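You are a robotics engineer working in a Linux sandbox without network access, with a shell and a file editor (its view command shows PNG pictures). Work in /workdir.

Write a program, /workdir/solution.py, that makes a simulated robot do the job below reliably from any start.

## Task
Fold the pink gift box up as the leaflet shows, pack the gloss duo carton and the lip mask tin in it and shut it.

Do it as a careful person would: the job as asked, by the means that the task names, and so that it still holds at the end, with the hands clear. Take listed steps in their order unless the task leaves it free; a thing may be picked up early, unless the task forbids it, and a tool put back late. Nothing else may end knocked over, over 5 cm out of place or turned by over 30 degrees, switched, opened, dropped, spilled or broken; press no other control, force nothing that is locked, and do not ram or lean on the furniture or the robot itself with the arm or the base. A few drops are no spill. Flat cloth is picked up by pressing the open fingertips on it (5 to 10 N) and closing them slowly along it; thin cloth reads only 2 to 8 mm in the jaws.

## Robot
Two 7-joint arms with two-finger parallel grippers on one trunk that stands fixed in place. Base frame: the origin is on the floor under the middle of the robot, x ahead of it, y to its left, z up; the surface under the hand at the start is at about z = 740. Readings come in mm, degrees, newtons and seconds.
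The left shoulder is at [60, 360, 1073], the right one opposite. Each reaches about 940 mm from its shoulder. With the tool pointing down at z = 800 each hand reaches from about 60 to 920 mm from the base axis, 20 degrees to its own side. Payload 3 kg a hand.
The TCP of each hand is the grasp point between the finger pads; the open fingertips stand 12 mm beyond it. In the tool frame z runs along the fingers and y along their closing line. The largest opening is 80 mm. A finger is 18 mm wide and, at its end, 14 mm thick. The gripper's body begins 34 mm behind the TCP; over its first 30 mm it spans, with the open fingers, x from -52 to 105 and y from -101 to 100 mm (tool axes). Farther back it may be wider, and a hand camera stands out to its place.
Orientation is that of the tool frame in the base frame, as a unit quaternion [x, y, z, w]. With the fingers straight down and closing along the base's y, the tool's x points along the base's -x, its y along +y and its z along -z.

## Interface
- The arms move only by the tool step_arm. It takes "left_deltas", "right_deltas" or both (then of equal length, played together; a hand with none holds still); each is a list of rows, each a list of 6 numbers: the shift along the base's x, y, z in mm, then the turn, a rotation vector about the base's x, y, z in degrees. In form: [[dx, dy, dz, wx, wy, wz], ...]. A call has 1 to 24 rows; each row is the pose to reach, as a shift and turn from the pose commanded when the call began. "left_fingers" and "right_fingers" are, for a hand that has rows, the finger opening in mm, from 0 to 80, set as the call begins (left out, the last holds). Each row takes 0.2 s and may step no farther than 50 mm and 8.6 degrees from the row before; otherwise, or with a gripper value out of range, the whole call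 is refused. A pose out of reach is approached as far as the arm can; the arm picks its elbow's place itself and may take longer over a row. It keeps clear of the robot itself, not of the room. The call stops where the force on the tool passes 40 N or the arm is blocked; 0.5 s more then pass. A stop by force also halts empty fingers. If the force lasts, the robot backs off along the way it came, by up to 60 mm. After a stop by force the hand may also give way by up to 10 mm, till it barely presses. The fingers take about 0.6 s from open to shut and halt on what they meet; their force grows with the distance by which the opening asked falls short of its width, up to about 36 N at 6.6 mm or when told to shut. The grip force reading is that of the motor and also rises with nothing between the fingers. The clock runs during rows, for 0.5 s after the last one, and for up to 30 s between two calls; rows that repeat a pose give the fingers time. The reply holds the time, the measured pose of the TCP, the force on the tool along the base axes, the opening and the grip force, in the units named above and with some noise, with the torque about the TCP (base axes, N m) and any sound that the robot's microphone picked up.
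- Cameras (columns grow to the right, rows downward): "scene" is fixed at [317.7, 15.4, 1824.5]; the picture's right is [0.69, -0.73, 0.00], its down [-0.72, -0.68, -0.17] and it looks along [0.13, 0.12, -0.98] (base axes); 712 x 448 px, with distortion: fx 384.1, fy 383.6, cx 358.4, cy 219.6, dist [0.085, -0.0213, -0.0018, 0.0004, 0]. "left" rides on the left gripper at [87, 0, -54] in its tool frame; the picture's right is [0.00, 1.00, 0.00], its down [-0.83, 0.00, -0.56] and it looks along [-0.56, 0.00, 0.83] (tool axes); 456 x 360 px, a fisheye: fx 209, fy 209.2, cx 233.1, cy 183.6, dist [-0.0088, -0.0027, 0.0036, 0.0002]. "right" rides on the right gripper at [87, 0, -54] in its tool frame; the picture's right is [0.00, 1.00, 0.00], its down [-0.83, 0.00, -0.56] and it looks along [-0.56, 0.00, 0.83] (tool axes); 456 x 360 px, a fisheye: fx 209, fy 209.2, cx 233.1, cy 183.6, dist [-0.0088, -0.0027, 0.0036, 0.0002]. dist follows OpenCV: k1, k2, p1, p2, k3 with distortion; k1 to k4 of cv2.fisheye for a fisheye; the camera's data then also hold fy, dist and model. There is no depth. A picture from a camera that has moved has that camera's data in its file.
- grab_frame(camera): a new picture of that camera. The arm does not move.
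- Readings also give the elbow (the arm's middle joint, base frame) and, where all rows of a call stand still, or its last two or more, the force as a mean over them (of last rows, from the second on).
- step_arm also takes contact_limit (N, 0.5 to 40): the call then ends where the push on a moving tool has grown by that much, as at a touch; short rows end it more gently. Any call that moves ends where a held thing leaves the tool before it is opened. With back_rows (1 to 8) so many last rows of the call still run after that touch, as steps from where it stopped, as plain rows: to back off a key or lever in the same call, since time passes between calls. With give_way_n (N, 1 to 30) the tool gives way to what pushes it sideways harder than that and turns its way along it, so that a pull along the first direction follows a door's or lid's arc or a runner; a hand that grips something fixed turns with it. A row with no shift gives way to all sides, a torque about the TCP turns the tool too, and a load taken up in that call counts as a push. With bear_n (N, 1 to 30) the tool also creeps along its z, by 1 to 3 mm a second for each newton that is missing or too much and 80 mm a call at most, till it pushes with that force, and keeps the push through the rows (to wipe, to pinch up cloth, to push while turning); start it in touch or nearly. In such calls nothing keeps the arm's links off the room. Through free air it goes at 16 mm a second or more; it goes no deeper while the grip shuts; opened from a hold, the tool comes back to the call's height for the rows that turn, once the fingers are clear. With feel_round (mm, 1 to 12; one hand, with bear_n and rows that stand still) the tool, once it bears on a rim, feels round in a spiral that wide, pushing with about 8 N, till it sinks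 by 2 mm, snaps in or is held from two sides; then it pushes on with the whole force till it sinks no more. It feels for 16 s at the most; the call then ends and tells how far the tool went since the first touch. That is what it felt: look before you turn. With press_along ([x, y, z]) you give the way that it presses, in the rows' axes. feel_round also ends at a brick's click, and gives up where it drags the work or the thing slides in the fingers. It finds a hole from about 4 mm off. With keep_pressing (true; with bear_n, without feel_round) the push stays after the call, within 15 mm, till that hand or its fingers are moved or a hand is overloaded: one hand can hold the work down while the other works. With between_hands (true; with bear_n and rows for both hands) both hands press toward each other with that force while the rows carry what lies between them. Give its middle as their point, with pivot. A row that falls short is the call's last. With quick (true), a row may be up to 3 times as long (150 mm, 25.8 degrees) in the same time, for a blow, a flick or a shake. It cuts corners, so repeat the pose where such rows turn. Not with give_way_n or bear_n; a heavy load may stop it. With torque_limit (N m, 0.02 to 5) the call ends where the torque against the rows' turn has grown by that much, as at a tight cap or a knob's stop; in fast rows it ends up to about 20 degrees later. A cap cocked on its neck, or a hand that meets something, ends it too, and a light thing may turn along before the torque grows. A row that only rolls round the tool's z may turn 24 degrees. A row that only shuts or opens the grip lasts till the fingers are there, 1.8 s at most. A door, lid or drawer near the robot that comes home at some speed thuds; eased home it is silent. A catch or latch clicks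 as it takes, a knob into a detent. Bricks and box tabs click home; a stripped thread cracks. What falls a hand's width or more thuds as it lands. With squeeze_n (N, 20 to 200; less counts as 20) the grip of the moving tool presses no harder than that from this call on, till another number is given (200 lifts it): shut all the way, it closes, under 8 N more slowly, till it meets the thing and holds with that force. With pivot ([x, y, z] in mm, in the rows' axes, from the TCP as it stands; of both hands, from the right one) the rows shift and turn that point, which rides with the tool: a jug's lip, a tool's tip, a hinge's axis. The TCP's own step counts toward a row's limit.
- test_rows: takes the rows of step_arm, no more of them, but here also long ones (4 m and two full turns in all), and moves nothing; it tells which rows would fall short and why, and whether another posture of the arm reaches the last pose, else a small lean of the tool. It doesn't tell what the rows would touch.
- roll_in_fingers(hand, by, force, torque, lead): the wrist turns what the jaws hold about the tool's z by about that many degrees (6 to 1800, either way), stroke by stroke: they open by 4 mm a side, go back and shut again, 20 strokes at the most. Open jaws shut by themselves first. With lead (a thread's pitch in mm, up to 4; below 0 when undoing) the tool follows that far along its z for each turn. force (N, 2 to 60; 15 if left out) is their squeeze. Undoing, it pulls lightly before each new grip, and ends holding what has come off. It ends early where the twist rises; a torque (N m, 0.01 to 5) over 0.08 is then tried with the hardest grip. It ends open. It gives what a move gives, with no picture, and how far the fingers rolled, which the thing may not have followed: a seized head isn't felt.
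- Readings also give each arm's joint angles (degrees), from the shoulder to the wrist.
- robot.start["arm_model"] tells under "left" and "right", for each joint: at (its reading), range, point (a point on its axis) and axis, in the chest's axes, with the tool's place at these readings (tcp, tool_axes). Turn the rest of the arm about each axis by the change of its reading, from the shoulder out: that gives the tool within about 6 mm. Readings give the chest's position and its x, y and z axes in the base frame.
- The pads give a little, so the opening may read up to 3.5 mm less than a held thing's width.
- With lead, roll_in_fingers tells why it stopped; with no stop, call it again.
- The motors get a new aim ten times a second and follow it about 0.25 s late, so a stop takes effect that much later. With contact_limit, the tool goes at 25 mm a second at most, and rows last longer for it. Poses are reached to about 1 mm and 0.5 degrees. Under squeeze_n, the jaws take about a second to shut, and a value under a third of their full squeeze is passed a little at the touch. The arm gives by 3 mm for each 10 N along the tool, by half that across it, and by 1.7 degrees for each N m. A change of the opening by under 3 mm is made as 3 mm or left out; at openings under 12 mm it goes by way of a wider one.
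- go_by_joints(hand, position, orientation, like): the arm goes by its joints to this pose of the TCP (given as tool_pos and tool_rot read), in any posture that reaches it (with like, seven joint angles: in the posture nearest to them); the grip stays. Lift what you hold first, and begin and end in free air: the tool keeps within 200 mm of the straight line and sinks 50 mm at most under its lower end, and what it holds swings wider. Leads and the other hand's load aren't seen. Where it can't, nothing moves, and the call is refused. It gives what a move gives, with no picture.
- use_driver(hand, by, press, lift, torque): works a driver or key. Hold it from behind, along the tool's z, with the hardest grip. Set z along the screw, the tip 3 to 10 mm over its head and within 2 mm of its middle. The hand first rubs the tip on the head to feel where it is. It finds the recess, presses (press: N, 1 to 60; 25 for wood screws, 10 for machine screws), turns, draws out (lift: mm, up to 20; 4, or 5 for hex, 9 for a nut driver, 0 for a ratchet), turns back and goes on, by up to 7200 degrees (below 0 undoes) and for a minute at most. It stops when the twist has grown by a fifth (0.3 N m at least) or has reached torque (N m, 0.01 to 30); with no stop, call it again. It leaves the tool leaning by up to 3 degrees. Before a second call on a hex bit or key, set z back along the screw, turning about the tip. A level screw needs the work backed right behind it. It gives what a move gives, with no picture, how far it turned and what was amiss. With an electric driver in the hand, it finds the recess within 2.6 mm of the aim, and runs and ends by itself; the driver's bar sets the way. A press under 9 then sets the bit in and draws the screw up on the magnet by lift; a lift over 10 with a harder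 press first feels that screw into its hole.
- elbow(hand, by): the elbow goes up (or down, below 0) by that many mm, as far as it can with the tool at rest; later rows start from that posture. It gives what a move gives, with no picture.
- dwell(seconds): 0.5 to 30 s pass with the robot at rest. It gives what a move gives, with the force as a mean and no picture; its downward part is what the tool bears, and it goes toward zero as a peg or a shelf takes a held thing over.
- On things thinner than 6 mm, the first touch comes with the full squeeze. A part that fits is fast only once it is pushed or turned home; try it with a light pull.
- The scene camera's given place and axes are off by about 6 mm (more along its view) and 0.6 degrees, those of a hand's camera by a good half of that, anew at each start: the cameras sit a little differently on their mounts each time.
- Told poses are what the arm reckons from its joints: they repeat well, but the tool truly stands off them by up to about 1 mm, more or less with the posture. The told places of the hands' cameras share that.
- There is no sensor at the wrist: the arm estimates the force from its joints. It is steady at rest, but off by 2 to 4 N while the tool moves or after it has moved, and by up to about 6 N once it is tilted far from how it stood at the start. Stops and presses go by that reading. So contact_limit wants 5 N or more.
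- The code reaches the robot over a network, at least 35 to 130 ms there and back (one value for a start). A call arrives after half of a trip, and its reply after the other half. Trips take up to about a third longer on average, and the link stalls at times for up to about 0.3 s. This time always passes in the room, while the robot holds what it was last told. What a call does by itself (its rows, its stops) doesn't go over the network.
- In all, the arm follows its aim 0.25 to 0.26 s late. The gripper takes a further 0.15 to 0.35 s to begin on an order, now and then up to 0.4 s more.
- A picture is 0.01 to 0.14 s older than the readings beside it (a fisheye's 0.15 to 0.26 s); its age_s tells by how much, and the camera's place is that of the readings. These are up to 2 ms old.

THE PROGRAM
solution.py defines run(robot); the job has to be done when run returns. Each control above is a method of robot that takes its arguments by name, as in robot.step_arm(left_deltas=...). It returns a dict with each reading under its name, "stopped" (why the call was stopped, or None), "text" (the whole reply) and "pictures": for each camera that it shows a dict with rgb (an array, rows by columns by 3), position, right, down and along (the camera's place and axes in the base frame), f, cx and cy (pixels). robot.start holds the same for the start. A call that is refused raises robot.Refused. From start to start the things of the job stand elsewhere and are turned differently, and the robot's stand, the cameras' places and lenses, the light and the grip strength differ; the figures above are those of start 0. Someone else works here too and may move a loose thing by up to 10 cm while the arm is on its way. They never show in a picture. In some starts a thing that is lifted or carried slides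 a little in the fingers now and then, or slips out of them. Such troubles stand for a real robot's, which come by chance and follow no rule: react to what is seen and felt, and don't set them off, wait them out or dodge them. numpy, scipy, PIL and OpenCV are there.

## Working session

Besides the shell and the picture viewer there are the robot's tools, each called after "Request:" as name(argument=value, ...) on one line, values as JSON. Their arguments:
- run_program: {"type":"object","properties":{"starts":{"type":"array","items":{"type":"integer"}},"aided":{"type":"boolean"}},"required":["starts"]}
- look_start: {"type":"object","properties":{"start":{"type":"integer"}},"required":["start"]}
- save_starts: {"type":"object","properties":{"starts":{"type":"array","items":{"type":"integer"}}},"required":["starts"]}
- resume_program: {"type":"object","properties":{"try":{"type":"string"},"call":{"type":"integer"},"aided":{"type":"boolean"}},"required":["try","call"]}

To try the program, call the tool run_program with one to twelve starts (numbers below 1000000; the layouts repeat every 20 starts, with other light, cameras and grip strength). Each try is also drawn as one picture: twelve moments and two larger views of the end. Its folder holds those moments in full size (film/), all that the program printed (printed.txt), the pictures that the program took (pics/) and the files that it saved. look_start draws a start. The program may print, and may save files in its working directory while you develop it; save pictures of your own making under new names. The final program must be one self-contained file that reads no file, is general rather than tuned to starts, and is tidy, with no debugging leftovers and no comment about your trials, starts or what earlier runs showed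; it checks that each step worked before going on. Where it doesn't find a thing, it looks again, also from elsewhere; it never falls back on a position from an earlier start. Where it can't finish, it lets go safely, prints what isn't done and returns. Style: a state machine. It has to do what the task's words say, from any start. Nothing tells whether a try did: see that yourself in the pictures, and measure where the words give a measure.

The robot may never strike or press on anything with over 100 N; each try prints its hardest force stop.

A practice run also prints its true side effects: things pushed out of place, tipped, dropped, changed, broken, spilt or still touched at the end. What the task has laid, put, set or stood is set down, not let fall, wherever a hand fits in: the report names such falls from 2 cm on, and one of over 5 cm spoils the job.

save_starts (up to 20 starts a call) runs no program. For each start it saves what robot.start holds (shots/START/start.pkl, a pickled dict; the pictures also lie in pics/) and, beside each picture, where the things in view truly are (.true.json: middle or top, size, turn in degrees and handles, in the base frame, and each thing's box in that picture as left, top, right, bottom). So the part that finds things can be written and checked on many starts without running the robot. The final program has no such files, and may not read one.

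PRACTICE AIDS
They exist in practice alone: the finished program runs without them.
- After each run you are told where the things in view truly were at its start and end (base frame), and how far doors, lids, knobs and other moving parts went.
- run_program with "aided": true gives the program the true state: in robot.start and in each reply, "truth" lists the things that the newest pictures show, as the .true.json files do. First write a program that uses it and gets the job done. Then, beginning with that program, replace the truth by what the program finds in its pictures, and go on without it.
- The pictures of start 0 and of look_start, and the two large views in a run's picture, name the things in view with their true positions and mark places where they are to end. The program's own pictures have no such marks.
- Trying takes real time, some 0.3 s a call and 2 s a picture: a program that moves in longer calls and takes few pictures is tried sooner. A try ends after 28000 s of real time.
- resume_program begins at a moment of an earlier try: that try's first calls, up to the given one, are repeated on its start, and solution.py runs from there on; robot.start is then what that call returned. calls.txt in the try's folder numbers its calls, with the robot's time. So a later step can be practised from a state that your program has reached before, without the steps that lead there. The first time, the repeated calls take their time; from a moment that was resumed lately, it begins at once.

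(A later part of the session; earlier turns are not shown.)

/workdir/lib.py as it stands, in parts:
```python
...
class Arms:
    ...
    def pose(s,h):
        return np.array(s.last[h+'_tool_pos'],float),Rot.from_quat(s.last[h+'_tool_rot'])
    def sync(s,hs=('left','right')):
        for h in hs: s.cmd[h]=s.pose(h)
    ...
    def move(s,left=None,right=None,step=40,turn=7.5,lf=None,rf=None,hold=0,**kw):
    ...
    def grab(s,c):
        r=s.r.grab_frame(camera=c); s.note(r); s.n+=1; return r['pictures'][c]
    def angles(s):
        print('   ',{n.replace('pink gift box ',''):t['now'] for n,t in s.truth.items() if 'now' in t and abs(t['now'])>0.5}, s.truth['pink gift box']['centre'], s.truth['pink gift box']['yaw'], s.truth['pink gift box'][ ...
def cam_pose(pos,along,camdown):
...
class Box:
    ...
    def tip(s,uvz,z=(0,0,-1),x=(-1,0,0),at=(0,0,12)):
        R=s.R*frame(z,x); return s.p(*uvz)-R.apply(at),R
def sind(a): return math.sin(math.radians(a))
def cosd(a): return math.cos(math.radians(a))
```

```bash
cd /workdir; cat > solution.py <<'EOF'
import sys, os
sys.path.insert(0,'/workdir')
from lib import *
def run(robot):
    A=Arms(robot); B=Box(A)
    def ang(): return A.truth['pink gift box right side']['now']
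    def rep(t):
        p,r=A.pose('right')
        print(A.n,t,'ang',ang(),'tip',B.R.inv().apply(p+r.apply(at)-B.c),'F',A.last['right_force'],'L',A.pose('left')[0][0],A.last['left_force'],A.truth['pink gift box']['centre'][0])
    hz=(0,-sind(45),-cosd(45)); hx=(0,0,1)
    A.move(left=B.tip((20,50,80),hz,hx),right=B.tip((-160,-20,80)),lf=0,rf=40)
    A.move(left=B.tip((20,50,14),hz,hx))
    A.move(left=[A.cmd['left']]*8,bear_n=25,keep_pressing=True,press_along=[0,0,-1])
    for name,x,tilt,at,w,z0,F in [('side',(-1,0,0),0,(-9,0,12),0,0.3,10),('side3',(-1,0,0),3,(-9,0,12),0,1.2,10),('pad',(0,-1,0),3,(0,40,12),80,1.0,8),('outer',(0,-1,0),3,(0,-14,12),0,1.0,10)]:
        B=Box(A)
        T=lambda u,z:B.tip((u,-30,z),(sind(tilt),0,-cosd(tilt)),x,at)
        A.move(right=T(-150,40),rf=w)
        A.move(right=T(-143,6)); A.move(right=T(-139,z0),step=2,hold=1); rep(name)
        A.move(right=[A.cmd['right']]*6,bear_n=F,press_along=[1,0,0]); rep('push')
        for dz in (3,3,4,5):
            p=A.cmd['right']
            A.move(right=(p[0]+[0,0,dz],p[1]),step=0.7,bear_n=F,press_along=[1,0,0]); rep('lift')
            if dz>3 and ang()<2: break
        p=A.cmd['right']
        A.move(right=(p[0]+[-15,0,0],p[1]),step=5); rep('off')
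    A.grab('right'); A.angles()
EOF
```

```text
(no output)
```

Request:
run_program(starts=[0], aided=true)

```text
start 0: the program ran to its end; ended at 58 s after 37 calls; force stops 0; side effects: gift box is still touched; picture: runs/006_start0/film.png
truly, at the start (base frame, mm): pink gift box middle [541.0, 72.0, 741.0], turned 180.0 degrees; gloss duo carton middle [520.0, 392.0, 749.0], turned 59.0 degrees; pink gift box inside top [541.0, 70.0, 743.0], turned 180.0 degrees; lip mask tin middle [532.0, -317.0, 749.0], turned -88.0 degrees; pink gift box left lid wing middle [645.0, -135.0, 741.0], turned to 0.0 degrees (shut 90.0, open 0.0); pink gift box lid flap middle [541.0, -226.0, 741.0], turned to 0.0 degrees (shut 90.0, open 0.0); pink gift box lid middle [541.0, -132.0, 741.0], turned to 0.0 degrees (shut 90.0, open 0.0); pink gift box left back ear middle [655.0, -32.0, 741.0], turned to 0.0 degrees (shut 90.0, open 0.0); pink gift box back wall middle [541.0, -33.0, 741.0], turned to -0.0 degrees (shut 90.0, open 0.0); pink gift box inner wall middle [541.0, 227.0, 741.0], turned to 0.0 degrees (shut 90.0, open 0.0); pink gift box wall top middle [541.0, 202.0, 741.0], turned to -0.0 degrees (shut 90.0, open 0.0); pink gift box right lid wing middle [437.0, -134.0, 741.0], turned to 0.0 degrees (shut 90.0, open 0.0); pink gift box front wall middle [541.0, 176.0, 741.0], turned to -0.0 degrees (shut 90.0, open 0.0); pink gift box left front ear middle [655.0, 178.0, 741.0], turned to -0.0 degrees (shut 90.0, open 0.0); pink gift box left side middle [655.0, 72.0, 741.0], turned to 0.0 degrees (shut 90.0, open 0.0); pink gift box right back ear middle [427.0, -32.0, 741.0], turned to 0.0 degrees (shut 90.0, open 0.0)
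truly, at the end (base frame, mm): pink gift box middle [549.0, 72.0, 741.0], turned -177.0 degrees; gloss duo carton middle [520.0, 392.0, 749.0], turned 59.0 degrees; pink gift box inside top [550.0, 70.0, 743.0], turned -177.0 degrees; lip mask tin middle [532.0, -317.0, 749.0], turned -88.0 degrees; pink gift box right side middle [435.0, 66.0, 742.0], turned to 0.6 degrees (shut 90.0, open 0.0); pink gift box front wall middle [544.0, 176.0, 742.0], turned to 0.0 degrees (shut 90.0, open 0.0); pink gift box wall top middle [543.0, 202.0, 742.0], turned to -0.0 degrees (shut 90.0, open 0.0); pink gift box right back ear middle [441.0, -38.0, 742.0], turned to 0.1 degrees (shut 90.0, open 0.0); pink gift box inner wall middle [541.0, 227.0, 742.0], turned to -0.0 degrees (shut 90.0, open 0.0); pink gift box left front ear middle [658.0, 184.0, 742.0], turned to 0.0 degrees (shut 90.0, open 0.0); pink gift box left side middle [663.0, 78.0, 742.0], turned to 0.1 degrees (shut 90.0, open 0.0); pink gift box back wall middle [555.0, -32.0, 741.0], turned to 0.0 degrees (shut 90.0, open 0.0); pink gift box right front ear middle [430.0, 172.0, 742.0], turned to 0.1 degrees (shut 90.0, open 0.0); pink gift box right lid wing middle [456.0, -140.0, 742.0], turned to 0.0 degrees (shut 90.0, open 0.0); pink gift box left back ear middle [669.0, -26.0, 742.0], turned to 0.0 degrees (shut 90.0, open 0.0); pink gift box lid middle [560.0, -131.0, 742.0], turned to -0.0 degrees (shut 90.0, open 0.0)
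truly, parts that move: pink gift box left lid wing turns from 90 (shut) to 0 (open) degrees: 0 at the start, 0 to 0 on the way, 0 at the end; pink gift box lid flap turns from 90 (shut) to 0 (open) degrees: 0 at the start, 0 to 0 on the way, 0 at the end; pink gift box lid turns from 90 (shut) to 0 (open) degrees: 0 at the start, 0 to 0 on the way, -0 at the end; pink gift box left back ear turns from 90 (shut) to 0 (open) degrees: 0 at the start, 0 to 0 on the way, 0 at the end; pink gift box back wall turns from 90 (shut) to 0 (open) degrees: -0 at the start, -0 to -0 on the way, 0 at the end; pink gift box inner wall turns from 90 (shut) to 0 (open) degrees: 0 at the start, 0 to 0 on the way, -0 at the end; pink gift box wall top turns from 90 (shut) to 0 (open) degrees: -0 at the start, -0 to -0 on the way, -0 at the end; pink gift box right lid wing turns from 90 (shut) to 0 (open) degrees: 0 at the start, 0 to 0 on the way, 0 at the end
6 side ang 0.0 tip [-139.   -30.3    0.8] F [1.7, -0.3, -2.7] L 561.1 [-5.6, 2.7, 26.3] 541.0
7 push ang 0.0 tip [-132.3  -30.9    0.6] F [-9.6, -4.9, 2.7] L 563.6 [0.3, 1.4, 23.8] 544.0
8 lift ang 1.3 tip [-131.2  -31.3    1.5] F [-9.2, -4.8, -1.3] L 564.2 [1.6, 1.5, 23.9] 545.0
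9 lift ang 4.1 tip [-130.6  -31.3    3.9] F [-9.4, -3.3, -1.4] L 564.5 [3.0, 1.3, 25.4] 546.0
10 lift ang 0.9 tip [-114.5  -30.4   10.7] F [1.2, -1.1, 0.6] L 564.9 [3.3, 1.2, 25.6] 546.0
11 off ang 0.9 tip [-128.7  -30.3   10.3] F [1.4, -0.3, -1.0] L 564.8 [3.8, 1.0, 24.9] 546.0
14 side3 ang 0.9 tip [-138.3  -30.     1.3] F [-1.1, 0.3, -0.5] L 564.8 [3.4, 1.1, 25.5] 546.0
15 push ang 0.6 tip [-134.8  -29.8    1.2] F [-9.3, -2.5, 2.7] L 565.2 [4.9, 0.9, 24.5] 547.0
16 lift ang 1.4 tip [-133.5  -30.8    1.9] F [-8.2, -1.7, -0.2] L 565.8 [6.2, 0.8, 24.3] 548.0
17 lift ang 1.3 tip [-127.   -29.7    6.9] F [0.5, -0.6, 0.3] L 566.2 [6.3, 0.8, 24.6] 549.0
18 lift ang 1.3 tip [-104.   -30.7   11.3] F [0.7, -0.5, 0.1] L 566.2 [6.2, 0.8, 24.4] 549.0
19 off ang 1.3 tip [-118.5  -30.6   11.6] F [0.8, -0.6, 0.3] L 566.1 [6.3, 0.8, 24.2] 549.0
22 pad ang 1.2 tip [-138.8  -29.8    1.2] F [0.1, -0.1, 3.0] L 565.9 [5.7, 1.0, 24.6] 549.0
23 push ang 0.9 tip [-136.2  -30.     1.1] F [-7.6, -3.5, 0.7] L 565.9 [6.1, 0.7, 24.2] 549.0
24 lift ang 2.4 tip [-135.7  -30.5    2. ] F [-9.0, -3.1, -2.4] L 566.0 [6.2, 0.7, 24.2] 549.0
25 lift ang 6.6 tip [-135.6  -30.8    5.4] F [-6.9, -3.8, -2.1] L 566.0 [6.3, 0.6, 24.5] 549.0
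26 lift ang 10.6 tip [-135.1  -30.8    8.3] F [-7.4, -2.6, -3.9] L 566.1 [6.3, 0.6, 24.1] 549.0
27 lift ang 16.7 tip [-133.9  -30.8   13.4] F [-6.7, -2.9, -3.9] L 566.1 [6.3, 0.6, 24.3] 549.0
28 off ang 1.0 tip [-145.6  -29.4   16. ] F [1.5, -1.4, 0.1] L 566.1 [6.2, 0.7, 24.3] 549.0
31 outer ang 1.0 tip [-135.8  -29.5    3.7] F [2.3, -4.3, -1.5] L 566.0 [5.8, 0.9, 24.3] 549.0
32 push ang 0.0 tip [-123.1  -30.     4.2] F [0.5, -0.5, 0.0] L 566.1 [5.9, 1.3, 24.2] 550.0
33 lift ang 0.6 tip [-108.4  -30.9    6.2] F [1.3, -3.9, 0.3] L 566.1 [6.0, 1.2, 24.0] 550.0
34 lift ang 0.6 tip [-87.6 -32.    9.4] F [0.7, -3.0, 0.4] L 566.0 [5.7, 1.3, 24.2] 550.0
35 lift ang 0.6 tip [-62.7 -33.3  13.3] F [-0.8, -0.4, -0.4] L 566.0 [5.2, 1.4, 25.1] 550.0
36 off ang 0.6 tip [-77.5 -33.   13.3] F [0.3, -2.7, -1.1] L 565.9 [5.5, 1.2, 24.2] 549.0
    {'right side': 0.6} [549.0, 72.0, 741.0] -177.0 0
```

```bash
cd /workdir; cat $(ls -d runs/* | tail -1)/printed.txt | cut -c1-200 | head -12
```

```text
6 side ang 0.0 tip [-139.   -30.3    0.8] F [1.7, -0.3, -2.7] L 561.1 [-5.6, 2.7, 26.3] 541.0
7 push ang 0.0 tip [-132.3  -30.9    0.6] F [-9.6, -4.9, 2.7] L 563.6 [0.3, 1.4, 23.8] 544.0
8 lift ang 1.3 tip [-131.2  -31.3    1.5] F [-9.2, -4.8, -1.3] L 564.2 [1.6, 1.5, 23.9] 545.0
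9 lift ang 4.1 tip [-130.6  -31.3    3.9] F [-9.4, -3.3, -1.4] L 564.5 [3.0, 1.3, 25.4] 546.0
10 lift ang 0.9 tip [-114.5  -30.4   10.7] F [1.2, -1.1, 0.6] L 564.9 [3.3, 1.2, 25.6] 546.0
11 off ang 0.9 tip [-128.7  -30.3   10.3] F [1.4, -0.3, -1.0] L 564.8 [3.8, 1.0, 24.9] 546.0
14 side3 ang 0.9 tip [-138.3  -30.     1.3] F [-1.1, 0.3, -0.5] L 564.8 [3.4, 1.1, 25.5] 546.0
15 push ang 0.6 tip [-134.8  -29.8    1.2] F [-9.3, -2.5, 2.7] L 565.2 [4.9, 0.9, 24.5] 547.0
16 lift ang 1.4 tip [-133.5  -30.8    1.9] F [-8.2, -1.7, -0.2] L 565.8 [6.2, 0.8, 24.3] 548.0
17 lift ang 1.3 tip [-127.   -29.7    6.9] F [0.5, -0.6, 0.3] L 566.2 [6.3, 0.8, 24.6] 549.0
18 lift ang 1.3 tip [-104.   -30.7   11.3] F [0.7, -0.5, 0.1] L 566.2 [6.2, 0.8, 24.4] 549.0
19 off ang 1.3 tip [-118.5  -30.6   11.6] F [0.8, -0.6, 0.3] L 566.1 [6.3, 0.8, 24.2] 549.0
```

```bash
cd /workdir; cat > solution.py <<'EOF'
import sys, os
sys.path.insert(0,'/workdir')
from lib import *
def run(robot):
    A=Arms(robot); B=Box(A)
    def ang(): return A.truth['pink gift box right side']['now']
    def rep(t):
        p,r=A.pose('right')
        print(A.n,t,'ang',ang(),'tip',B.R.inv().apply(p+r.apply(at)-B.c),'F',A.last['right_force'],'L',A.pose('left')[0][0],A.last['left_force'],A.truth['pink gift box']['centre'])
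    hz=(0,-sind(45),-cosd(45)); hx=(0,0,1)
    A.move(left=B.tip((20,55,80),hz,hx),right=B.tip((-160,-20,80)),lf=0,rf=80)
    A.move(left=B.tip((20,55,14),hz,hx))
    A.move(left=[A.cmd['left']]*8,bear_n=25,keep_pressing=True,press_along=[0,0,-1])
    at=(0,40,12); tilt=3
    T=lambda u,z:B.tip((u,-25,z),(sind(tilt),0,-cosd(tilt)),(0,-1,0),at)
    A.move(right=T(-150,40))
    A.move(right=T(-143,6)); A.move(right=T(-139,0.8),step=2,hold=1); rep('at')
    A.move(right=T(-131,0.8),step=2,hold=1); rep('push')
    for a,R in ((10,40),(20,40.5),(30,41),(40,42),(50,43)):
        A.move(right=T(-91-R*cosd(a),0.8+44*sind(a)),step=1.5); rep(f'a{a}')
    for u,z in ((-108,34),(-100,32),(-92,30),(-84,28),(-76,25),(-68,20),(-62,14)):
        A.move(right=T(u,z),step=4,hold=1); rep(f'u{u}')
        if u>-101:
            A.move(right=[T(u-15,z),T(-122,16)],step=6,hold=1); rep('off')
    A.move(right=T(-140,16),step=6,hold=1); rep('off')
    robot.dwell(seconds=10); A.grab('right'); A.angles()
EOF
```

```text
(no output)
```

Request:
run_program(starts=[0], aided=true)

```text
start 0: the program ran to its end; ended at 69 s after 28 calls; force stops 0; side effects: gift box is still touched; picture: runs/007_start0/film.png
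truly, at the start (base frame, mm): pink gift box middle [541.0, 72.0, 741.0], turned 180.0 degrees; gloss duo carton middle [520.0, 392.0, 749.0], turned 59.0 degrees; pink gift box inside top [541.0, 70.0, 743.0], turned 180.0 degrees; lip mask tin middle [532.0, -317.0, 749.0], turned -88.0 degrees; pink gift box left lid wing middle [645.0, -135.0, 741.0], turned to 0.0 degrees (shut 90.0, open 0.0); pink gift box lid flap middle [541.0, -226.0, 741.0], turned to 0.0 degrees (shut 90.0, open 0.0); pink gift box lid middle [541.0, -132.0, 741.0], turned to 0.0 degrees (shut 90.0, open 0.0); pink gift box left back ear middle [655.0, -32.0, 741.0], turned to 0.0 degrees (shut 90.0, open 0.0); pink gift box back wall middle [541.0, -33.0, 741.0], turned to -0.0 degrees (shut 90.0, open 0.0); pink gift box inner wall middle [541.0, 227.0, 741.0], turned to 0.0 degrees (shut 90.0, open 0.0); pink gift box wall top middle [541.0, 202.0, 741.0], turned to -0.0 degrees (shut 90.0, open 0.0); pink gift box right lid wing middle [437.0, -134.0, 741.0], turned to 0.0 degrees (shut 90.0, open 0.0); pink gift box front wall middle [541.0, 176.0, 741.0], turned to -0.0 degrees (shut 90.0, open 0.0); pink gift box left front ear middle [655.0, 178.0, 741.0], turned to -0.0 degrees (shut 90.0, open 0.0); pink gift box left side middle [655.0, 72.0, 741.0], turned to 0.0 degrees (shut 90.0, open 0.0); pink gift box right back ear middle [427.0, -32.0, 741.0], turned to 0.0 degrees (shut 90.0, open 0.0)
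truly, at the end (base frame, mm): pink gift box middle [544.0, 72.0, 741.0], turned -180.0 degrees; gloss duo carton middle [520.0, 392.0, 749.0], turned 59.0 degrees; pink gift box inside top [544.0, 70.0, 743.0], turned -180.0 degrees; lip mask tin middle [532.0, -317.0, 749.0], turned -88.0 degrees; pink gift box right side middle [430.0, 71.0, 741.0], turned to 0.0 degrees (shut 90.0, open 0.0); pink gift box front wall middle [543.0, 176.0, 742.0], turned to 0.0 degrees (shut 90.0, open 0.0); pink gift box wall top middle [543.0, 202.0, 742.0], turned to -0.0 degrees (shut 90.0, open 0.0); pink gift box right back ear middle [430.0, -33.0, 742.0], turned to 0.0 degrees (shut 90.0, open 0.0); pink gift box inner wall middle [543.0, 227.0, 742.0], turned to -0.0 degrees (shut 90.0, open 0.0); pink gift box left front ear middle [657.0, 179.0, 742.0], turned to 0.0 degrees (shut 90.0, open 0.0); pink gift box left side middle [658.0, 72.0, 741.0], turned to 0.0 degrees (shut 90.0, open 0.0); pink gift box back wall middle [544.0, -33.0, 741.0], turned to 0.0 degrees (shut 90.0, open 0.0); pink gift box right front ear middle [429.0, 178.0, 742.0], turned to 0.0 degrees (shut 90.0, open 0.0); pink gift box right lid wing middle [441.0, -135.0, 742.0], turned to -0.0 degrees (shut 90.0, open 0.0); pink gift box left back ear middle [658.0, -31.0, 742.0], turned to 0.0 degrees (shut 90.0, open 0.0); pink gift box lid middle [545.0, -132.0, 742.0], turned to -0.0 degrees (shut 90.0, open 0.0)
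truly, parts that move: pink gift box left lid wing turns from 90 (shut) to 0 (open) degrees: 0 at the start, 0 to 0 on the way, 0 at the end; pink gift box lid flap turns from 90 (shut) to 0 (open) degrees: 0 at the start, 0 to 0 on the way, 0 at the end; pink gift box lid turns from 90 (shut) to 0 (open) degrees: 0 at the start, 0 to 0 on the way, -0 at the end; pink gift box left back ear turns from 90 (shut) to 0 (open) degrees: 0 at the start, 0 to 0 on the way, 0 at the end; pink gift box back wall turns from 90 (shut) to 0 (open) degrees: -0 at the start, -0 to -0 on the way, 0 at the end; pink gift box inner wall turns from 90 (shut) to 0 (open) degrees: 0 at the start, 0 to 0 on the way, -0 at the end; pink gift box wall top turns from 90 (shut) to 0 (open) degrees: -0 at the start, -0 to -0 on the way, -0 at the end; pink gift box right lid wing turns from 90 (shut) to 0 (open) degrees: 0 at the start, 0 to 0 on the way, -0 at the end
6 at ang 0.0 tip [-139.4  -25.2    1.1] F [-1.6, -2.6, 1.0] L 561.2 [-5.2, 2.3, 26.0] [541.0, 72.0, 741.0]
7 push ang -0.0 tip [-134.3  -25.8    1.1] F [-6.1, -4.1, 0.1] L 562.5 [-1.3, 2.0, 24.5] [543.0, 72.0, 741.0]
8 a10 ang 7.7 tip [-133.4  -26.1    7. ] F [-5.2, -2.4, -2.5] L 563.0 [0.2, 1.8, 24.0] [543.0, 72.0, 741.0]
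9 a20 ang 0.0 tip [-129.   -25.4   15.6] F [1.6, -0.8, 0.6] L 563.2 [0.3, 2.0, 24.0] [544.0, 72.0, 741.0]
10 a30 ang 0.0 tip [-126.3  -25.2   23.4] F [0.0, -2.6, 0.0] L 563.2 [0.3, 1.9, 24.1] [544.0, 72.0, 741.0]
11 a40 ang 0.0 tip [-123.1  -25.6   29.6] F [0.7, -0.7, -1.2] L 563.2 [0.4, 1.7, 24.0] [544.0, 72.0, 741.0]
12 a50 ang 0.0 tip [-118.9  -25.    34.5] F [0.4, -1.1, -1.4] L 563.2 [0.3, 1.8, 24.4] [544.0, 72.0, 741.0]
13 u-108 ang 0.0 tip [-108.6  -25.4   34.2] F [1.1, -2.4, 1.7] L 563.2 [0.3, 1.8, 23.9] [544.0, 72.0, 741.0]
14 u-100 ang 0.0 tip [-100.6  -25.8   32. ] F [1.6, -1.9, 0.7] L 563.2 [0.4, 1.8, 23.9] [544.0, 72.0, 741.0]
15 off ang 0.0 tip [-122.2  -25.2   16.2] F [1.1, -2.0, 0.2] L 563.2 [0.5, 1.7, 23.8] [544.0, 72.0, 741.0]
16 u-92 ang 0.0 tip [-92.5 -25.5  29.9] F [0.1, -0.3, -2.1] L 563.2 [0.5, 1.8, 24.0] [544.0, 72.0, 741.0]
17 off ang 0.0 tip [-122.2  -25.6   16.5] F [0.0, -2.1, 0.3] L 563.2 [0.4, 1.8, 23.9] [544.0, 72.0, 741.0]
18 u-84 ang 0.0 tip [-84.6 -25.4  28.3] F [0.5, 0.4, 0.6] L 563.2 [0.6, 1.7, 23.7] [544.0, 72.0, 741.0]
19 off ang 0.0 tip [-122.5  -25.2   16.2] F [1.3, -2.0, 1.1] L 563.2 [0.3, 1.6, 24.5] [544.0, 72.0, 741.0]
20 u-76 ang 0.0 tip [-76.4 -25.3  25. ] F [1.4, -4.1, -0.2] L 563.2 [0.4, 1.6, 24.2] [544.0, 72.0, 741.0]
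21 off ang 0.0 tip [-122.6  -25.3   16.3] F [-0.7, -0.7, -0.6] L 563.2 [0.5, 1.7, 24.1] [544.0, 72.0, 741.0]
22 u-68 ang 0.0 tip [-68.3 -25.6  20.5] F [1.4, -1.2, -1.0] L 563.3 [0.5, 1.7, 23.9] [544.0, 72.0, 741.0]
23 off ang 0.0 tip [-121.9  -25.7   16.2] F [1.6, -1.8, -1.8] L 563.3 [0.6, 1.6, 24.1] [544.0, 72.0, 741.0]
24 u-62 ang 0.0 tip [-62.3 -25.9  14.6] F [2.0, -2.2, -0.9] L 563.3 [0.5, 1.8, 24.0] [544.0, 72.0, 741.0]
25 off ang 0.0 tip [-122.2  -25.4   16.2] F [0.7, -2.1, -1.2] L 563.3 [0.7, 1.6, 24.0] [544.0, 72.0, 741.0]
26 off ang 0.0 tip [-140.2  -25.3   16. ] F [1.5, -2.1, -0.2] L 563.3 [0.7, 1.7, 24.0] [544.0, 72.0, 741.0]
    {} [544.0, 72.0, 741.0] -180.0 0
```

```bash
cd /workdir; cat > solution.py <<'EOF'
import sys, os
sys.path.insert(0,'/workdir')
from lib import *
def run(robot):
    A=Arms(robot); B=Box(A)
    def ang(): return A.truth['pink gift box right side']['now']
    def tip():
        p,r=A.pose('right'); return B.R.inv().apply(p+r.apply(at)-B.c)
    def rep(t):
        print(A.n,t,'ang',ang(),'tip',tip(),'F',A.last['right_force'],'L',A.pose('left')[0][0],A.last['left_force'],A.truth['pink gift box']['centre'])
    hz=(0,-sind(45),-cosd(45)); hx=(0,0,1)
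    A.move(left=B.tip((20,55,80),hz,hx),right=B.tip((-160,-20,80)),lf=0,rf=80)
    A.move(left=B.tip((20,55,14),hz,hx))
    A.move(left=[A.cmd['left']]*8,bear_n=25,keep_pressing=True,press_along=[0,0,-1])
    at=(0,40,12); tilt=2.2
    T=lambda u,z:B.tip((u,-25,z),(sind(tilt),0,-cosd(tilt)),(0,-1,0),at)
    A.move(right=T(-150,40))
    A.move(right=T(-143,6)); A.move(right=T(-139,0),step=2,hold=1); rep('at')
    F=9
    A.move(right=[A.cmd['right']]*6,bear_n=F,press_along=[1,0,0]); rep('push')
    for dz in (8,8,8,6):
        p=A.cmd['right']
        A.move(right=(p[0]+[0,0,dz],p[1]),step=1.5,bear_n=F,press_along=[1,0,0]); rep('lift')
    for u,z in ((-116,34),(-108,34),(-100,32),(-92,30),(-84,28),(-76,25),(-68,20),(-62,14)):
        A.move(right=T(u,z),step=4,hold=1); rep(f'u{u}')
        if u>-101:
            A.move(right=[T(u-15,z),T(-122,16)],step=6,hold=1); rep('off')
    A.move(right=T(-140,16),step=6,hold=1); rep('off')
    robot.dwell(seconds=10); A.grab('right'); A.angles()
EOF
```

```text
(no output)
```

Request:
run_program(starts=[0], aided=true)

```text
start 0: the program ran to its end; ended at 69 s after 28 calls; force stops 0; side effects: gift box is still touched; picture: runs/008_start0/film.png
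truly, at the start (base frame, mm): pink gift box middle [541.0, 72.0, 741.0], turned 180.0 degrees; gloss duo carton middle [520.0, 392.0, 749.0], turned 59.0 degrees; pink gift box inside top [541.0, 70.0, 743.0], turned 180.0 degrees; lip mask tin middle [532.0, -317.0, 749.0], turned -88.0 degrees; pink gift box left lid wing middle [645.0, -135.0, 741.0], turned to 0.0 degrees (shut 90.0, open 0.0); pink gift box lid flap middle [541.0, -226.0, 741.0], turned to 0.0 degrees (shut 90.0, open 0.0); pink gift box lid middle [541.0, -132.0, 741.0], turned to 0.0 degrees (shut 90.0, open 0.0); pink gift box left back ear middle [655.0, -32.0, 741.0], turned to 0.0 degrees (shut 90.0, open 0.0); pink gift box back wall middle [541.0, -33.0, 741.0], turned to -0.0 degrees (shut 90.0, open 0.0); pink gift box inner wall middle [541.0, 227.0, 741.0], turned to 0.0 degrees (shut 90.0, open 0.0); pink gift box wall top middle [541.0, 202.0, 741.0], turned to -0.0 degrees (shut 90.0, open 0.0); pink gift box right lid wing middle [437.0, -134.0, 741.0], turned to 0.0 degrees (shut 90.0, open 0.0); pink gift box front wall middle [541.0, 176.0, 741.0], turned to -0.0 degrees (shut 90.0, open 0.0); pink gift box left front ear middle [655.0, 178.0, 741.0], turned to -0.0 degrees (shut 90.0, open 0.0); pink gift box left side middle [655.0, 72.0, 741.0], turned to 0.0 degrees (shut 90.0, open 0.0); pink gift box right back ear middle [427.0, -32.0, 741.0], turned to 0.0 degrees (shut 90.0, open 0.0)
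truly, at the end (base frame, mm): pink gift box middle [545.0, 72.0, 741.0], turned -179.0 degrees; gloss duo carton middle [520.0, 392.0, 749.0], turned 59.0 degrees; pink gift box inside top [545.0, 70.0, 743.0], turned -179.0 degrees; lip mask tin middle [532.0, -317.0, 749.0], turned -88.0 degrees; pink gift box right side middle [431.0, 70.0, 741.0], turned to 0.0 degrees (shut 90.0, open 0.0); pink gift box front wall middle [543.0, 176.0, 741.0], turned to 0.0 degrees (shut 90.0, open 0.0); pink gift box wall top middle [543.0, 202.0, 742.0], turned to -0.0 degrees (shut 90.0, open 0.0); pink gift box right back ear middle [432.0, -33.0, 742.0], turned to 0.0 degrees (shut 90.0, open 0.0); pink gift box inner wall middle [543.0, 227.0, 742.0], turned to -0.0 degrees (shut 90.0, open 0.0); pink gift box left front ear middle [657.0, 180.0, 742.0], turned to 0.0 degrees (shut 90.0, open 0.0); pink gift box left side middle [659.0, 73.0, 741.0], turned to 0.0 degrees (shut 90.0, open 0.0); pink gift box right front ear middle [429.0, 177.0, 742.0], turned to 0.0 degrees (shut 90.0, open 0.0); pink gift box back wall middle [546.0, -33.0, 741.0], turned to 0.0 degrees (shut 90.0, open 0.0); pink gift box right lid wing middle [443.0, -136.0, 742.0], turned to 0.0 degrees (shut 90.0, open 0.0); pink gift box left back ear middle [660.0, -31.0, 742.0], turned to 0.0 degrees (shut 90.0, open 0.0); pink gift box lid middle [547.0, -132.0, 742.0], turned to -0.0 degrees (shut 90.0, open 0.0)
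truly, parts that move: pink gift box left lid wing turns from 90 (shut) to 0 (open) degrees: 0 at the start, 0 to 0 on the way, 0 at the end; pink gift box lid flap turns from 90 (shut) to 0 (open) degrees: 0 at the start, 0 to 0 on the way, 0 at the end; pink gift box lid turns from 90 (shut) to 0 (open) degrees: 0 at the start, 0 to 0 on the way, -0 at the end; pink gift box left back ear turns from 90 (shut) to 0 (open) degrees: 0 at the start, 0 to 0 on the way, 0 at the end; pink gift box back wall turns from 90 (shut) to 0 (open) degrees: -0 at the start, -0 to -0 on the way, 0 at the end; pink gift box inner wall turns from 90 (shut) to 0 (open) degrees: 0 at the start, 0 to 0 on the way, -0 at the end; pink gift box wall top turns from 90 (shut) to 0 (open) degrees: -0 at the start, -0 to -0 on the way, -0 at the end; pink gift box right lid wing turns from 90 (shut) to 0 (open) degrees: 0 at the start, 0 to 0 on the way, 0 at the end
6 at ang 0.0 tip [-139.8  -25.3    1. ] F [-1.9, -3.3, 2.1] L 561.1 [-5.2, 2.8, 26.4] [541.0, 72.0, 741.0]
7 push ang 0.0 tip [-135.4  -25.1    0.8] F [-8.4, -4.5, 2.9] L 561.5 [-2.7, 2.2, 24.8] [542.0, 72.0, 741.0]
8 lift ang 6.6 tip [-132.6  -26.2    5.9] F [-6.6, -1.6, -3.3] L 563.1 [1.3, 1.3, 23.7] [544.0, 72.0, 741.0]
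9 lift ang 0.0 tip [-123.   -25.5   16.3] F [-0.2, -1.4, -1.6] L 563.6 [1.9, 1.1, 26.3] [545.0, 72.0, 741.0]
10 lift ang 0.0 tip [-102.3  -25.1   23.8] F [-1.5, -2.8, -0.6] L 563.6 [2.2, 1.1, 25.8] [545.0, 72.0, 741.0]
11 lift ang 0.0 tip [-92.8 -25.5  29.7] F [-0.4, -0.8, -0.2] L 563.6 [2.3, 0.9, 26.0] [545.0, 72.0, 741.0]
12 u-116 ang 0.0 tip [-115.1  -25.1   34.6] F [2.0, -1.2, -0.1] L 563.6 [2.3, 0.9, 26.0] [545.0, 72.0, 741.0]
13 u-108 ang 0.0 tip [-107.6  -24.2   34.8] F [-0.1, -0.9, -0.4] L 563.6 [2.2, 0.9, 25.8] [545.0, 72.0, 741.0]
14 u-100 ang 0.0 tip [-100.1  -24.9   32.3] F [0.0, 0.0, -2.3] L 563.6 [2.0, 0.9, 26.0] [545.0, 72.0, 741.0]
15 off ang 0.0 tip [-121.7  -24.7   16.6] F [-0.5, -0.6, 0.2] L 563.6 [2.5, 0.8, 25.6] [545.0, 72.0, 741.0]
16 u-92 ang 0.0 tip [-91.2 -25.   29.9] F [-0.6, -1.2, -0.4] L 563.6 [2.2, 0.9, 26.0] [545.0, 72.0, 741.0]
17 off ang 0.0 tip [-121.9  -25.    16.5] F [0.8, -2.3, -1.7] L 563.6 [2.2, 1.0, 25.9] [545.0, 72.0, 741.0]
18 u-84 ang 0.0 tip [-83.8 -24.4  28.6] F [0.0, -1.9, 0.7] L 563.6 [2.1, 0.9, 25.9] [545.0, 72.0, 741.0]
19 off ang 0.0 tip [-121.6  -24.7   16.4] F [0.5, -2.5, -1.2] L 563.6 [2.1, 0.9, 26.2] [545.0, 72.0, 741.0]
20 u-76 ang 0.0 tip [-75.5 -24.5  25.1] F [0.4, -2.8, -1.0] L 563.6 [2.1, 0.9, 26.2] [545.0, 72.0, 741.0]
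21 off ang 0.0 tip [-121.9  -24.2   16.4] F [0.6, -2.2, 1.1] L 563.6 [1.9, 0.8, 26.5] [545.0, 72.0, 741.0]
22 u-68 ang 0.0 tip [-66.9 -24.8  20.5] F [-0.1, -1.4, -3.4] L 563.6 [2.1, 0.8, 26.1] [545.0, 72.0, 741.0]
23 off ang 0.0 tip [-121.4  -24.4   17. ] F [0.9, -3.5, -0.8] L 563.6 [2.1, 0.9, 26.1] [545.0, 72.0, 741.0]
24 u-62 ang 0.0 tip [-61.5 -24.5  14.5] F [1.2, -3.1, 0.3] L 563.6 [2.1, 0.9, 26.0] [545.0, 72.0, 741.0]
25 off ang 0.0 tip [-121.   -24.5   16.4] F [-0.9, -0.2, -1.3] L 563.6 [2.1, 1.0, 26.1] [545.0, 72.0, 741.0]
26 off ang 0.0 tip [-139.3  -24.6   16.4] F [1.7, -1.5, 0.4] L 563.6 [2.1, 1.0, 26.2] [545.0, 72.0, 741.0]
    {} [545.0, 72.0, 741.0] -179.0 0
```

```bash
cd /workdir; cat > solution.py <<'EOF'
import sys, os
sys.path.insert(0,'/workdir')
from lib import *
def run(robot):
    A=Arms(robot); B=Box(A)
    def ang(): return A.truth['pink gift box right side']['now']
    def tip():
        p,r=A.pose('right'); return B.R.inv().apply(p+r.apply(at)-B.c)
    def rep():
        t=tip(); F=A.last['right_force']
        return f"[{ang():.1f} u{t[0]:.1f} z{t[2]:.1f} F{F[0]:.0f},{F[2]:.0f}]"
    hz=(0,-sind(45),-cosd(45)); hx=(0,0,1)
    A.move(left=B.tip((20,45,80),hz,hx),right=B.tip((-160,-20,80)),lf=0,rf=80)
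    A.move(left=B.tip((20,45,14),hz,hx))
    A.move(left=[A.cmd['left']]*8,bear_n=28,keep_pressing=True,press_along=[0,0,-1])
    at=(0,40,12)
    for F,step,tilt,flat in [(12,0.7,2,1),(12,1.5,2,1),(12,3,2,1),(9,0.7,2,1),(9,1.5,2,1),(9,3,2,1),(6,0.7,2,1),(6,3,2,1),(9,1.5,2,0),(9,1.5,2,0),(6,1.5,2,0),(15,1.5,2,1)]:
        B=Box(A)
        T=lambda u,z:B.tip((u,-10,z),(sind(tilt),0,-cosd(tilt)),(0,-1,0),at)
        A.move(right=T(-143,15),hold=1); A.sync(['right'])
        if flat and ang()>0.3:
            A.move(right=[T(-128,10),T(-128,5)],step=5); A.move(right=T(-128,1.5),step=2); A.move(right=[T(-128,10),T(-143,10)],step=6)
        A.move(right=T(-143,5),step=5); A.move(right=T(-139,0),step=2,hold=1); o=rep()
        A.move(right=[A.cmd['right']]*6,bear_n=F,press_along=[1,0,0]); o+=rep()
        for dz in (6,8):
            p=A.cmd['right']
            A.move(right=(p[0]+[0,0,dz],p[1]),step=step,bear_n=F,press_along=[1,0,0]); o+=rep()
        p=A.cmd['right']
        if ang()>5:
            A.move(right=(p[0]+[0,0,-11],p[1]),step=2)
            p=A.cmd['right']; A.move(right=(p[0]+[-10,0,0],p[1]),step=5)
        print(F,step,tilt,flat,o,ang(),A.truth['pink gift box']['centre'][0],A.truth['pink gift box']['yaw'])
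EOF
```

```text
(no output)
```

Request:
run_program(starts=[0], aided=true)

```text
start 0: the program ran to its end; ended at 141 s after 92 calls; force stops 0; side effects: gift box is still touched; picture: runs/009_start0/film.png
truly, at the start (base frame, mm): pink gift box middle [541.0, 72.0, 741.0], turned 180.0 degrees; gloss duo carton middle [520.0, 392.0, 749.0], turned 59.0 degrees; pink gift box inside top [541.0, 70.0, 743.0], turned 180.0 degrees; lip mask tin middle [532.0, -317.0, 749.0], turned -88.0 degrees; pink gift box left lid wing middle [645.0, -135.0, 741.0], turned to 0.0 degrees (shut 90.0, open 0.0); pink gift box lid flap middle [541.0, -226.0, 741.0], turned to 0.0 degrees (shut 90.0, open 0.0); pink gift box lid middle [541.0, -132.0, 741.0], turned to 0.0 degrees (shut 90.0, open 0.0); pink gift box left back ear middle [655.0, -32.0, 741.0], turned to 0.0 degrees (shut 90.0, open 0.0); pink gift box back wall middle [541.0, -33.0, 741.0], turned to -0.0 degrees (shut 90.0, open 0.0); pink gift box inner wall middle [541.0, 227.0, 741.0], turned to 0.0 degrees (shut 90.0, open 0.0); pink gift box wall top middle [541.0, 202.0, 741.0], turned to -0.0 degrees (shut 90.0, open 0.0); pink gift box right lid wing middle [437.0, -134.0, 741.0], turned to 0.0 degrees (shut 90.0, open 0.0); pink gift box front wall middle [541.0, 176.0, 741.0], turned to -0.0 degrees (shut 90.0, open 0.0); pink gift box left front ear middle [655.0, 178.0, 741.0], turned to -0.0 degrees (shut 90.0, open 0.0); pink gift box left side middle [655.0, 72.0, 741.0], turned to 0.0 degrees (shut 90.0, open 0.0); pink gift box right back ear middle [427.0, -32.0, 741.0], turned to 0.0 degrees (shut 90.0, open 0.0)
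truly, at the end (base frame, mm): pink gift box middle [550.0, 72.0, 741.0], turned -177.0 degrees; gloss duo carton middle [520.0, 392.0, 749.0], turned 59.0 degrees; pink gift box inside top [550.0, 70.0, 743.0], turned -177.0 degrees; lip mask tin middle [532.0, -317.0, 749.0], turned -88.0 degrees; pink gift box right side middle [436.0, 67.0, 742.0], turned to 1.4 degrees (shut 90.0, open 0.0); pink gift box front wall middle [546.0, 176.0, 742.0], turned to 0.1 degrees (shut 90.0, open 0.0); pink gift box wall top middle [545.0, 202.0, 742.0], turned to -0.0 degrees (shut 90.0, open 0.0); pink gift box right back ear middle [441.0, -37.0, 742.0], turned to 0.1 degrees (shut 90.0, open 0.0); pink gift box inner wall middle [543.0, 227.0, 742.0], turned to -0.0 degrees (shut 90.0, open 0.0); pink gift box left front ear middle [660.0, 184.0, 742.0], turned to 0.0 degrees (shut 90.0, open 0.0); pink gift box left side middle [664.0, 77.0, 742.0], turned to 0.1 degrees (shut 90.0, open 0.0); pink gift box right front ear middle [432.0, 173.0, 742.0], turned to 0.0 degrees (shut 90.0, open 0.0); pink gift box back wall middle [555.0, -32.0, 741.0], turned to 0.0 degrees (shut 90.0, open 0.0); pink gift box left back ear middle [669.0, -27.0, 742.0], turned to 0.1 degrees (shut 90.0, open 0.0); pink gift box right lid wing middle [456.0, -139.0, 742.0], turned to -0.0 degrees (shut 90.0, open 0.0); pink gift box lid middle [560.0, -131.0, 742.0], turned to -0.0 degrees (shut 90.0, open 0.0)
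truly, parts that move: pink gift box left lid wing turns from 90 (shut) to 0 (open) degrees: 0 at the start, 0 to 0 on the way, 0 at the end; pink gift box lid flap turns from 90 (shut) to 0 (open) degrees: 0 at the start, 0 to 0 on the way, 0 at the end; pink gift box lid turns from 90 (shut) to 0 (open) degrees: 0 at the start, 0 to 0 on the way, -0 at the end; pink gift box left back ear turns from 90 (shut) to 0 (open) degrees: 0 at the start, 0 to 0.1 on the way, 0.1 at the end; pink gift box back wall turns from 90 (shut) to 0 (open) degrees: -0 at the start, -0 to -0 on the way, 0 at the end; pink gift box inner wall turns from 90 (shut) to 0 (open) degrees: 0 at the start, 0 to 0 on the way, -0 at the end; pink gift box wall top turns from 90 (shut) to 0 (open) degrees: -0 at the start, -0 to -0 on the way, -0 at the end; pink gift box right lid wing turns from 90 (shut) to 0 (open) degrees: 0 at the start, 0 to 0 on the way, -0 at the end
12 0.7 2 1 [0.0 u-139.1 z1.0 F0,2][0.0 u-134.3 z1.0 F-11,4][3.4 u-131.0 z3.6 F-11,-0][12.5 u-129.6 z10.7 F-12,-3] 0.7 547.0 -179.0
12 1.5 2 1 [0.0 u-139.3 z0.9 F-1,2][0.0 u-136.5 z1.0 F-10,4][4.0 u-136.0 z4.1 F-9,-3][14.4 u-134.3 z11.8 F-10,-1] 1.3 548.0 -179.0
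12 3 2 1 [0.0 u-140.1 z0.6 F-1,2][0.0 u-136.5 z0.8 F-12,5][4.0 u-136.3 z3.9 F-8,-1][13.6 u-135.2 z11.6 F-10,-4] 1.4 548.0 -179.0
9 0.7 2 1 [0.0 u-138.8 z0.8 F2,1][-0.0 u-136.1 z1.0 F-9,5][4.2 u-135.9 z4.4 F-8,-2][0.0 u-127.9 z14.6 F0,-0] 0.0 548.0 -179.0
9 1.5 2 1 [0.0 u-139.9 z0.6 F-2,3][0.0 u-135.9 z0.9 F-10,5][4.4 u-135.7 z4.2 F-11,-3][0.0 u-131.0 z13.6 F0,-0] 0.0 548.0 -179.0
9 3 2 1 [0.0 u-138.9 z1.3 F2,1][0.1 u-136.1 z1.3 F-9,5][4.3 u-135.8 z4.5 F-7,-2][0.0 u-129.3 z14.7 F1,0] 0.0 548.0 -179.0
6 0.7 2 1 [0.0 u-139.7 z0.6 F-1,1][0.0 u-136.1 z0.7 F-6,3][5.1 u-135.9 z4.7 F-5,-2][0.0 u-126.2 z14.1 F-0,1] 0.0 548.0 -179.0
6 3 2 1 [0.0 u-139.4 z0.8 F-0,2][0.0 u-136.0 z0.9 F-6,6][4.3 u-135.9 z4.4 F-6,-1][0.1 u-133.3 z13.5 F1,-1] 0.1 548.0 -179.0
9 1.5 2 0 [0.1 u-139.2 z0.9 F1,4][0.0 u-136.1 z0.9 F-9,5][4.9 u-135.5 z4.5 F-9,-1][0.0 u-130.1 z14.0 F-0,0] 0.0 548.0 -178.0
9 1.5 2 0 [0.0 u-138.8 z1.0 F0,3][-0.0 u-136.1 z1.0 F-9,7][3.6 u-135.4 z3.7 F-9,-4][0.0 u-130.1 z12.9 F1,-1] 0.0 549.0 -178.0
6 1.5 2 0 [0.0 u-138.9 z0.8 F-0,1][0.0 u-136.6 z0.9 F-7,1][5.0 u-136.3 z4.7 F-5,-2][0.0 u-132.0 z14.3 F-1,-1] 0.0 549.0 -178.0
15 1.5 2 1 [0.0 u-139.9 z0.9 F-3,2][0.0 u-136.3 z0.8 F-15,6][3.0 u-135.1 z3.2 F-11,-4][13.5 u-133.7 z11.3 F-14,-4] 1.4 550.0 -177.0
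```

```bash
cd /workdir; cat > solution.py <<'EOF'
import sys, os
sys.path.insert(0,'/workdir')
from lib import *
def run(robot):
    A=Arms(robot); B=Box(A)
    def ang(): return A.truth['pink gift box right side']['now']
    def tip():
        p,r=A.pose('right'); return B.R.inv().apply(p+r.apply(at)-B.c)
    def rep(t):
        print(A.n,t,'ang',ang(),'tip',tip(),'F',A.last['right_force'],'L',A.last['left_force'],A.truth['pink gift box']['centre'])
    hz=(0,-sind(45),-cosd(45)); hx=(0,0,1)
    A.move(left=B.tip((20,45,80),hz,hx),right=B.tip((-160,-20,80)),lf=0,rf=80)
    A.move(left=B.tip((20,45,14),hz,hx))
    A.move(left=[A.cmd['left']]*8,bear_n=28,keep_pressing=True,press_along=[0,0,-1])
    at=(0,40,12); tilt=2
    T=lambda u,z:B.tip((u,-15,z),(sind(tilt),0,-cosd(tilt)),(0,-1,0),at)
    A.move(right=T(-150,40))
    A.move(right=T(-143,6)); A.move(right=T(-139,0),step=2,hold=1); rep('at')
    F=15
    A.move(right=[A.cmd['right']]*6,bear_n=F,press_along=[1,0,0]); rep('push')
    for du,dz in ((0,8),(1,8),(2,6),(3,6),(4,5)):
        p=A.cmd['right']
        A.move(right=(p[0]+[du,0,dz],p[1]),step=1.5,bear_n=F,press_along=[1,0,0]); rep('lift')
    B=Box(A)
    p=A.cmd['right']
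    A.move(right=(p[0]+[-25,0,-15],p[1]),step=4); rep('off'); A.sync(['right'])
    A.move(right=T(-140,8),step=6,hold=1); rep('off')
    for u,z in ((-116,16),(-108,24),(-100,30),(-92,30),(-84,28),(-76,25),(-68,20),(-62,14)):
        A.move(right=[T(-125,10),T(u,z)],step=4,hold=1); rep(f'u{u}')
        A.move(right=[T(u-15,z),T(-135,8)],step=6,hold=1); rep('off')
    robot.dwell(seconds=10); A.grab('right'); A.angles()
EOF
```

```text
(no output)
```

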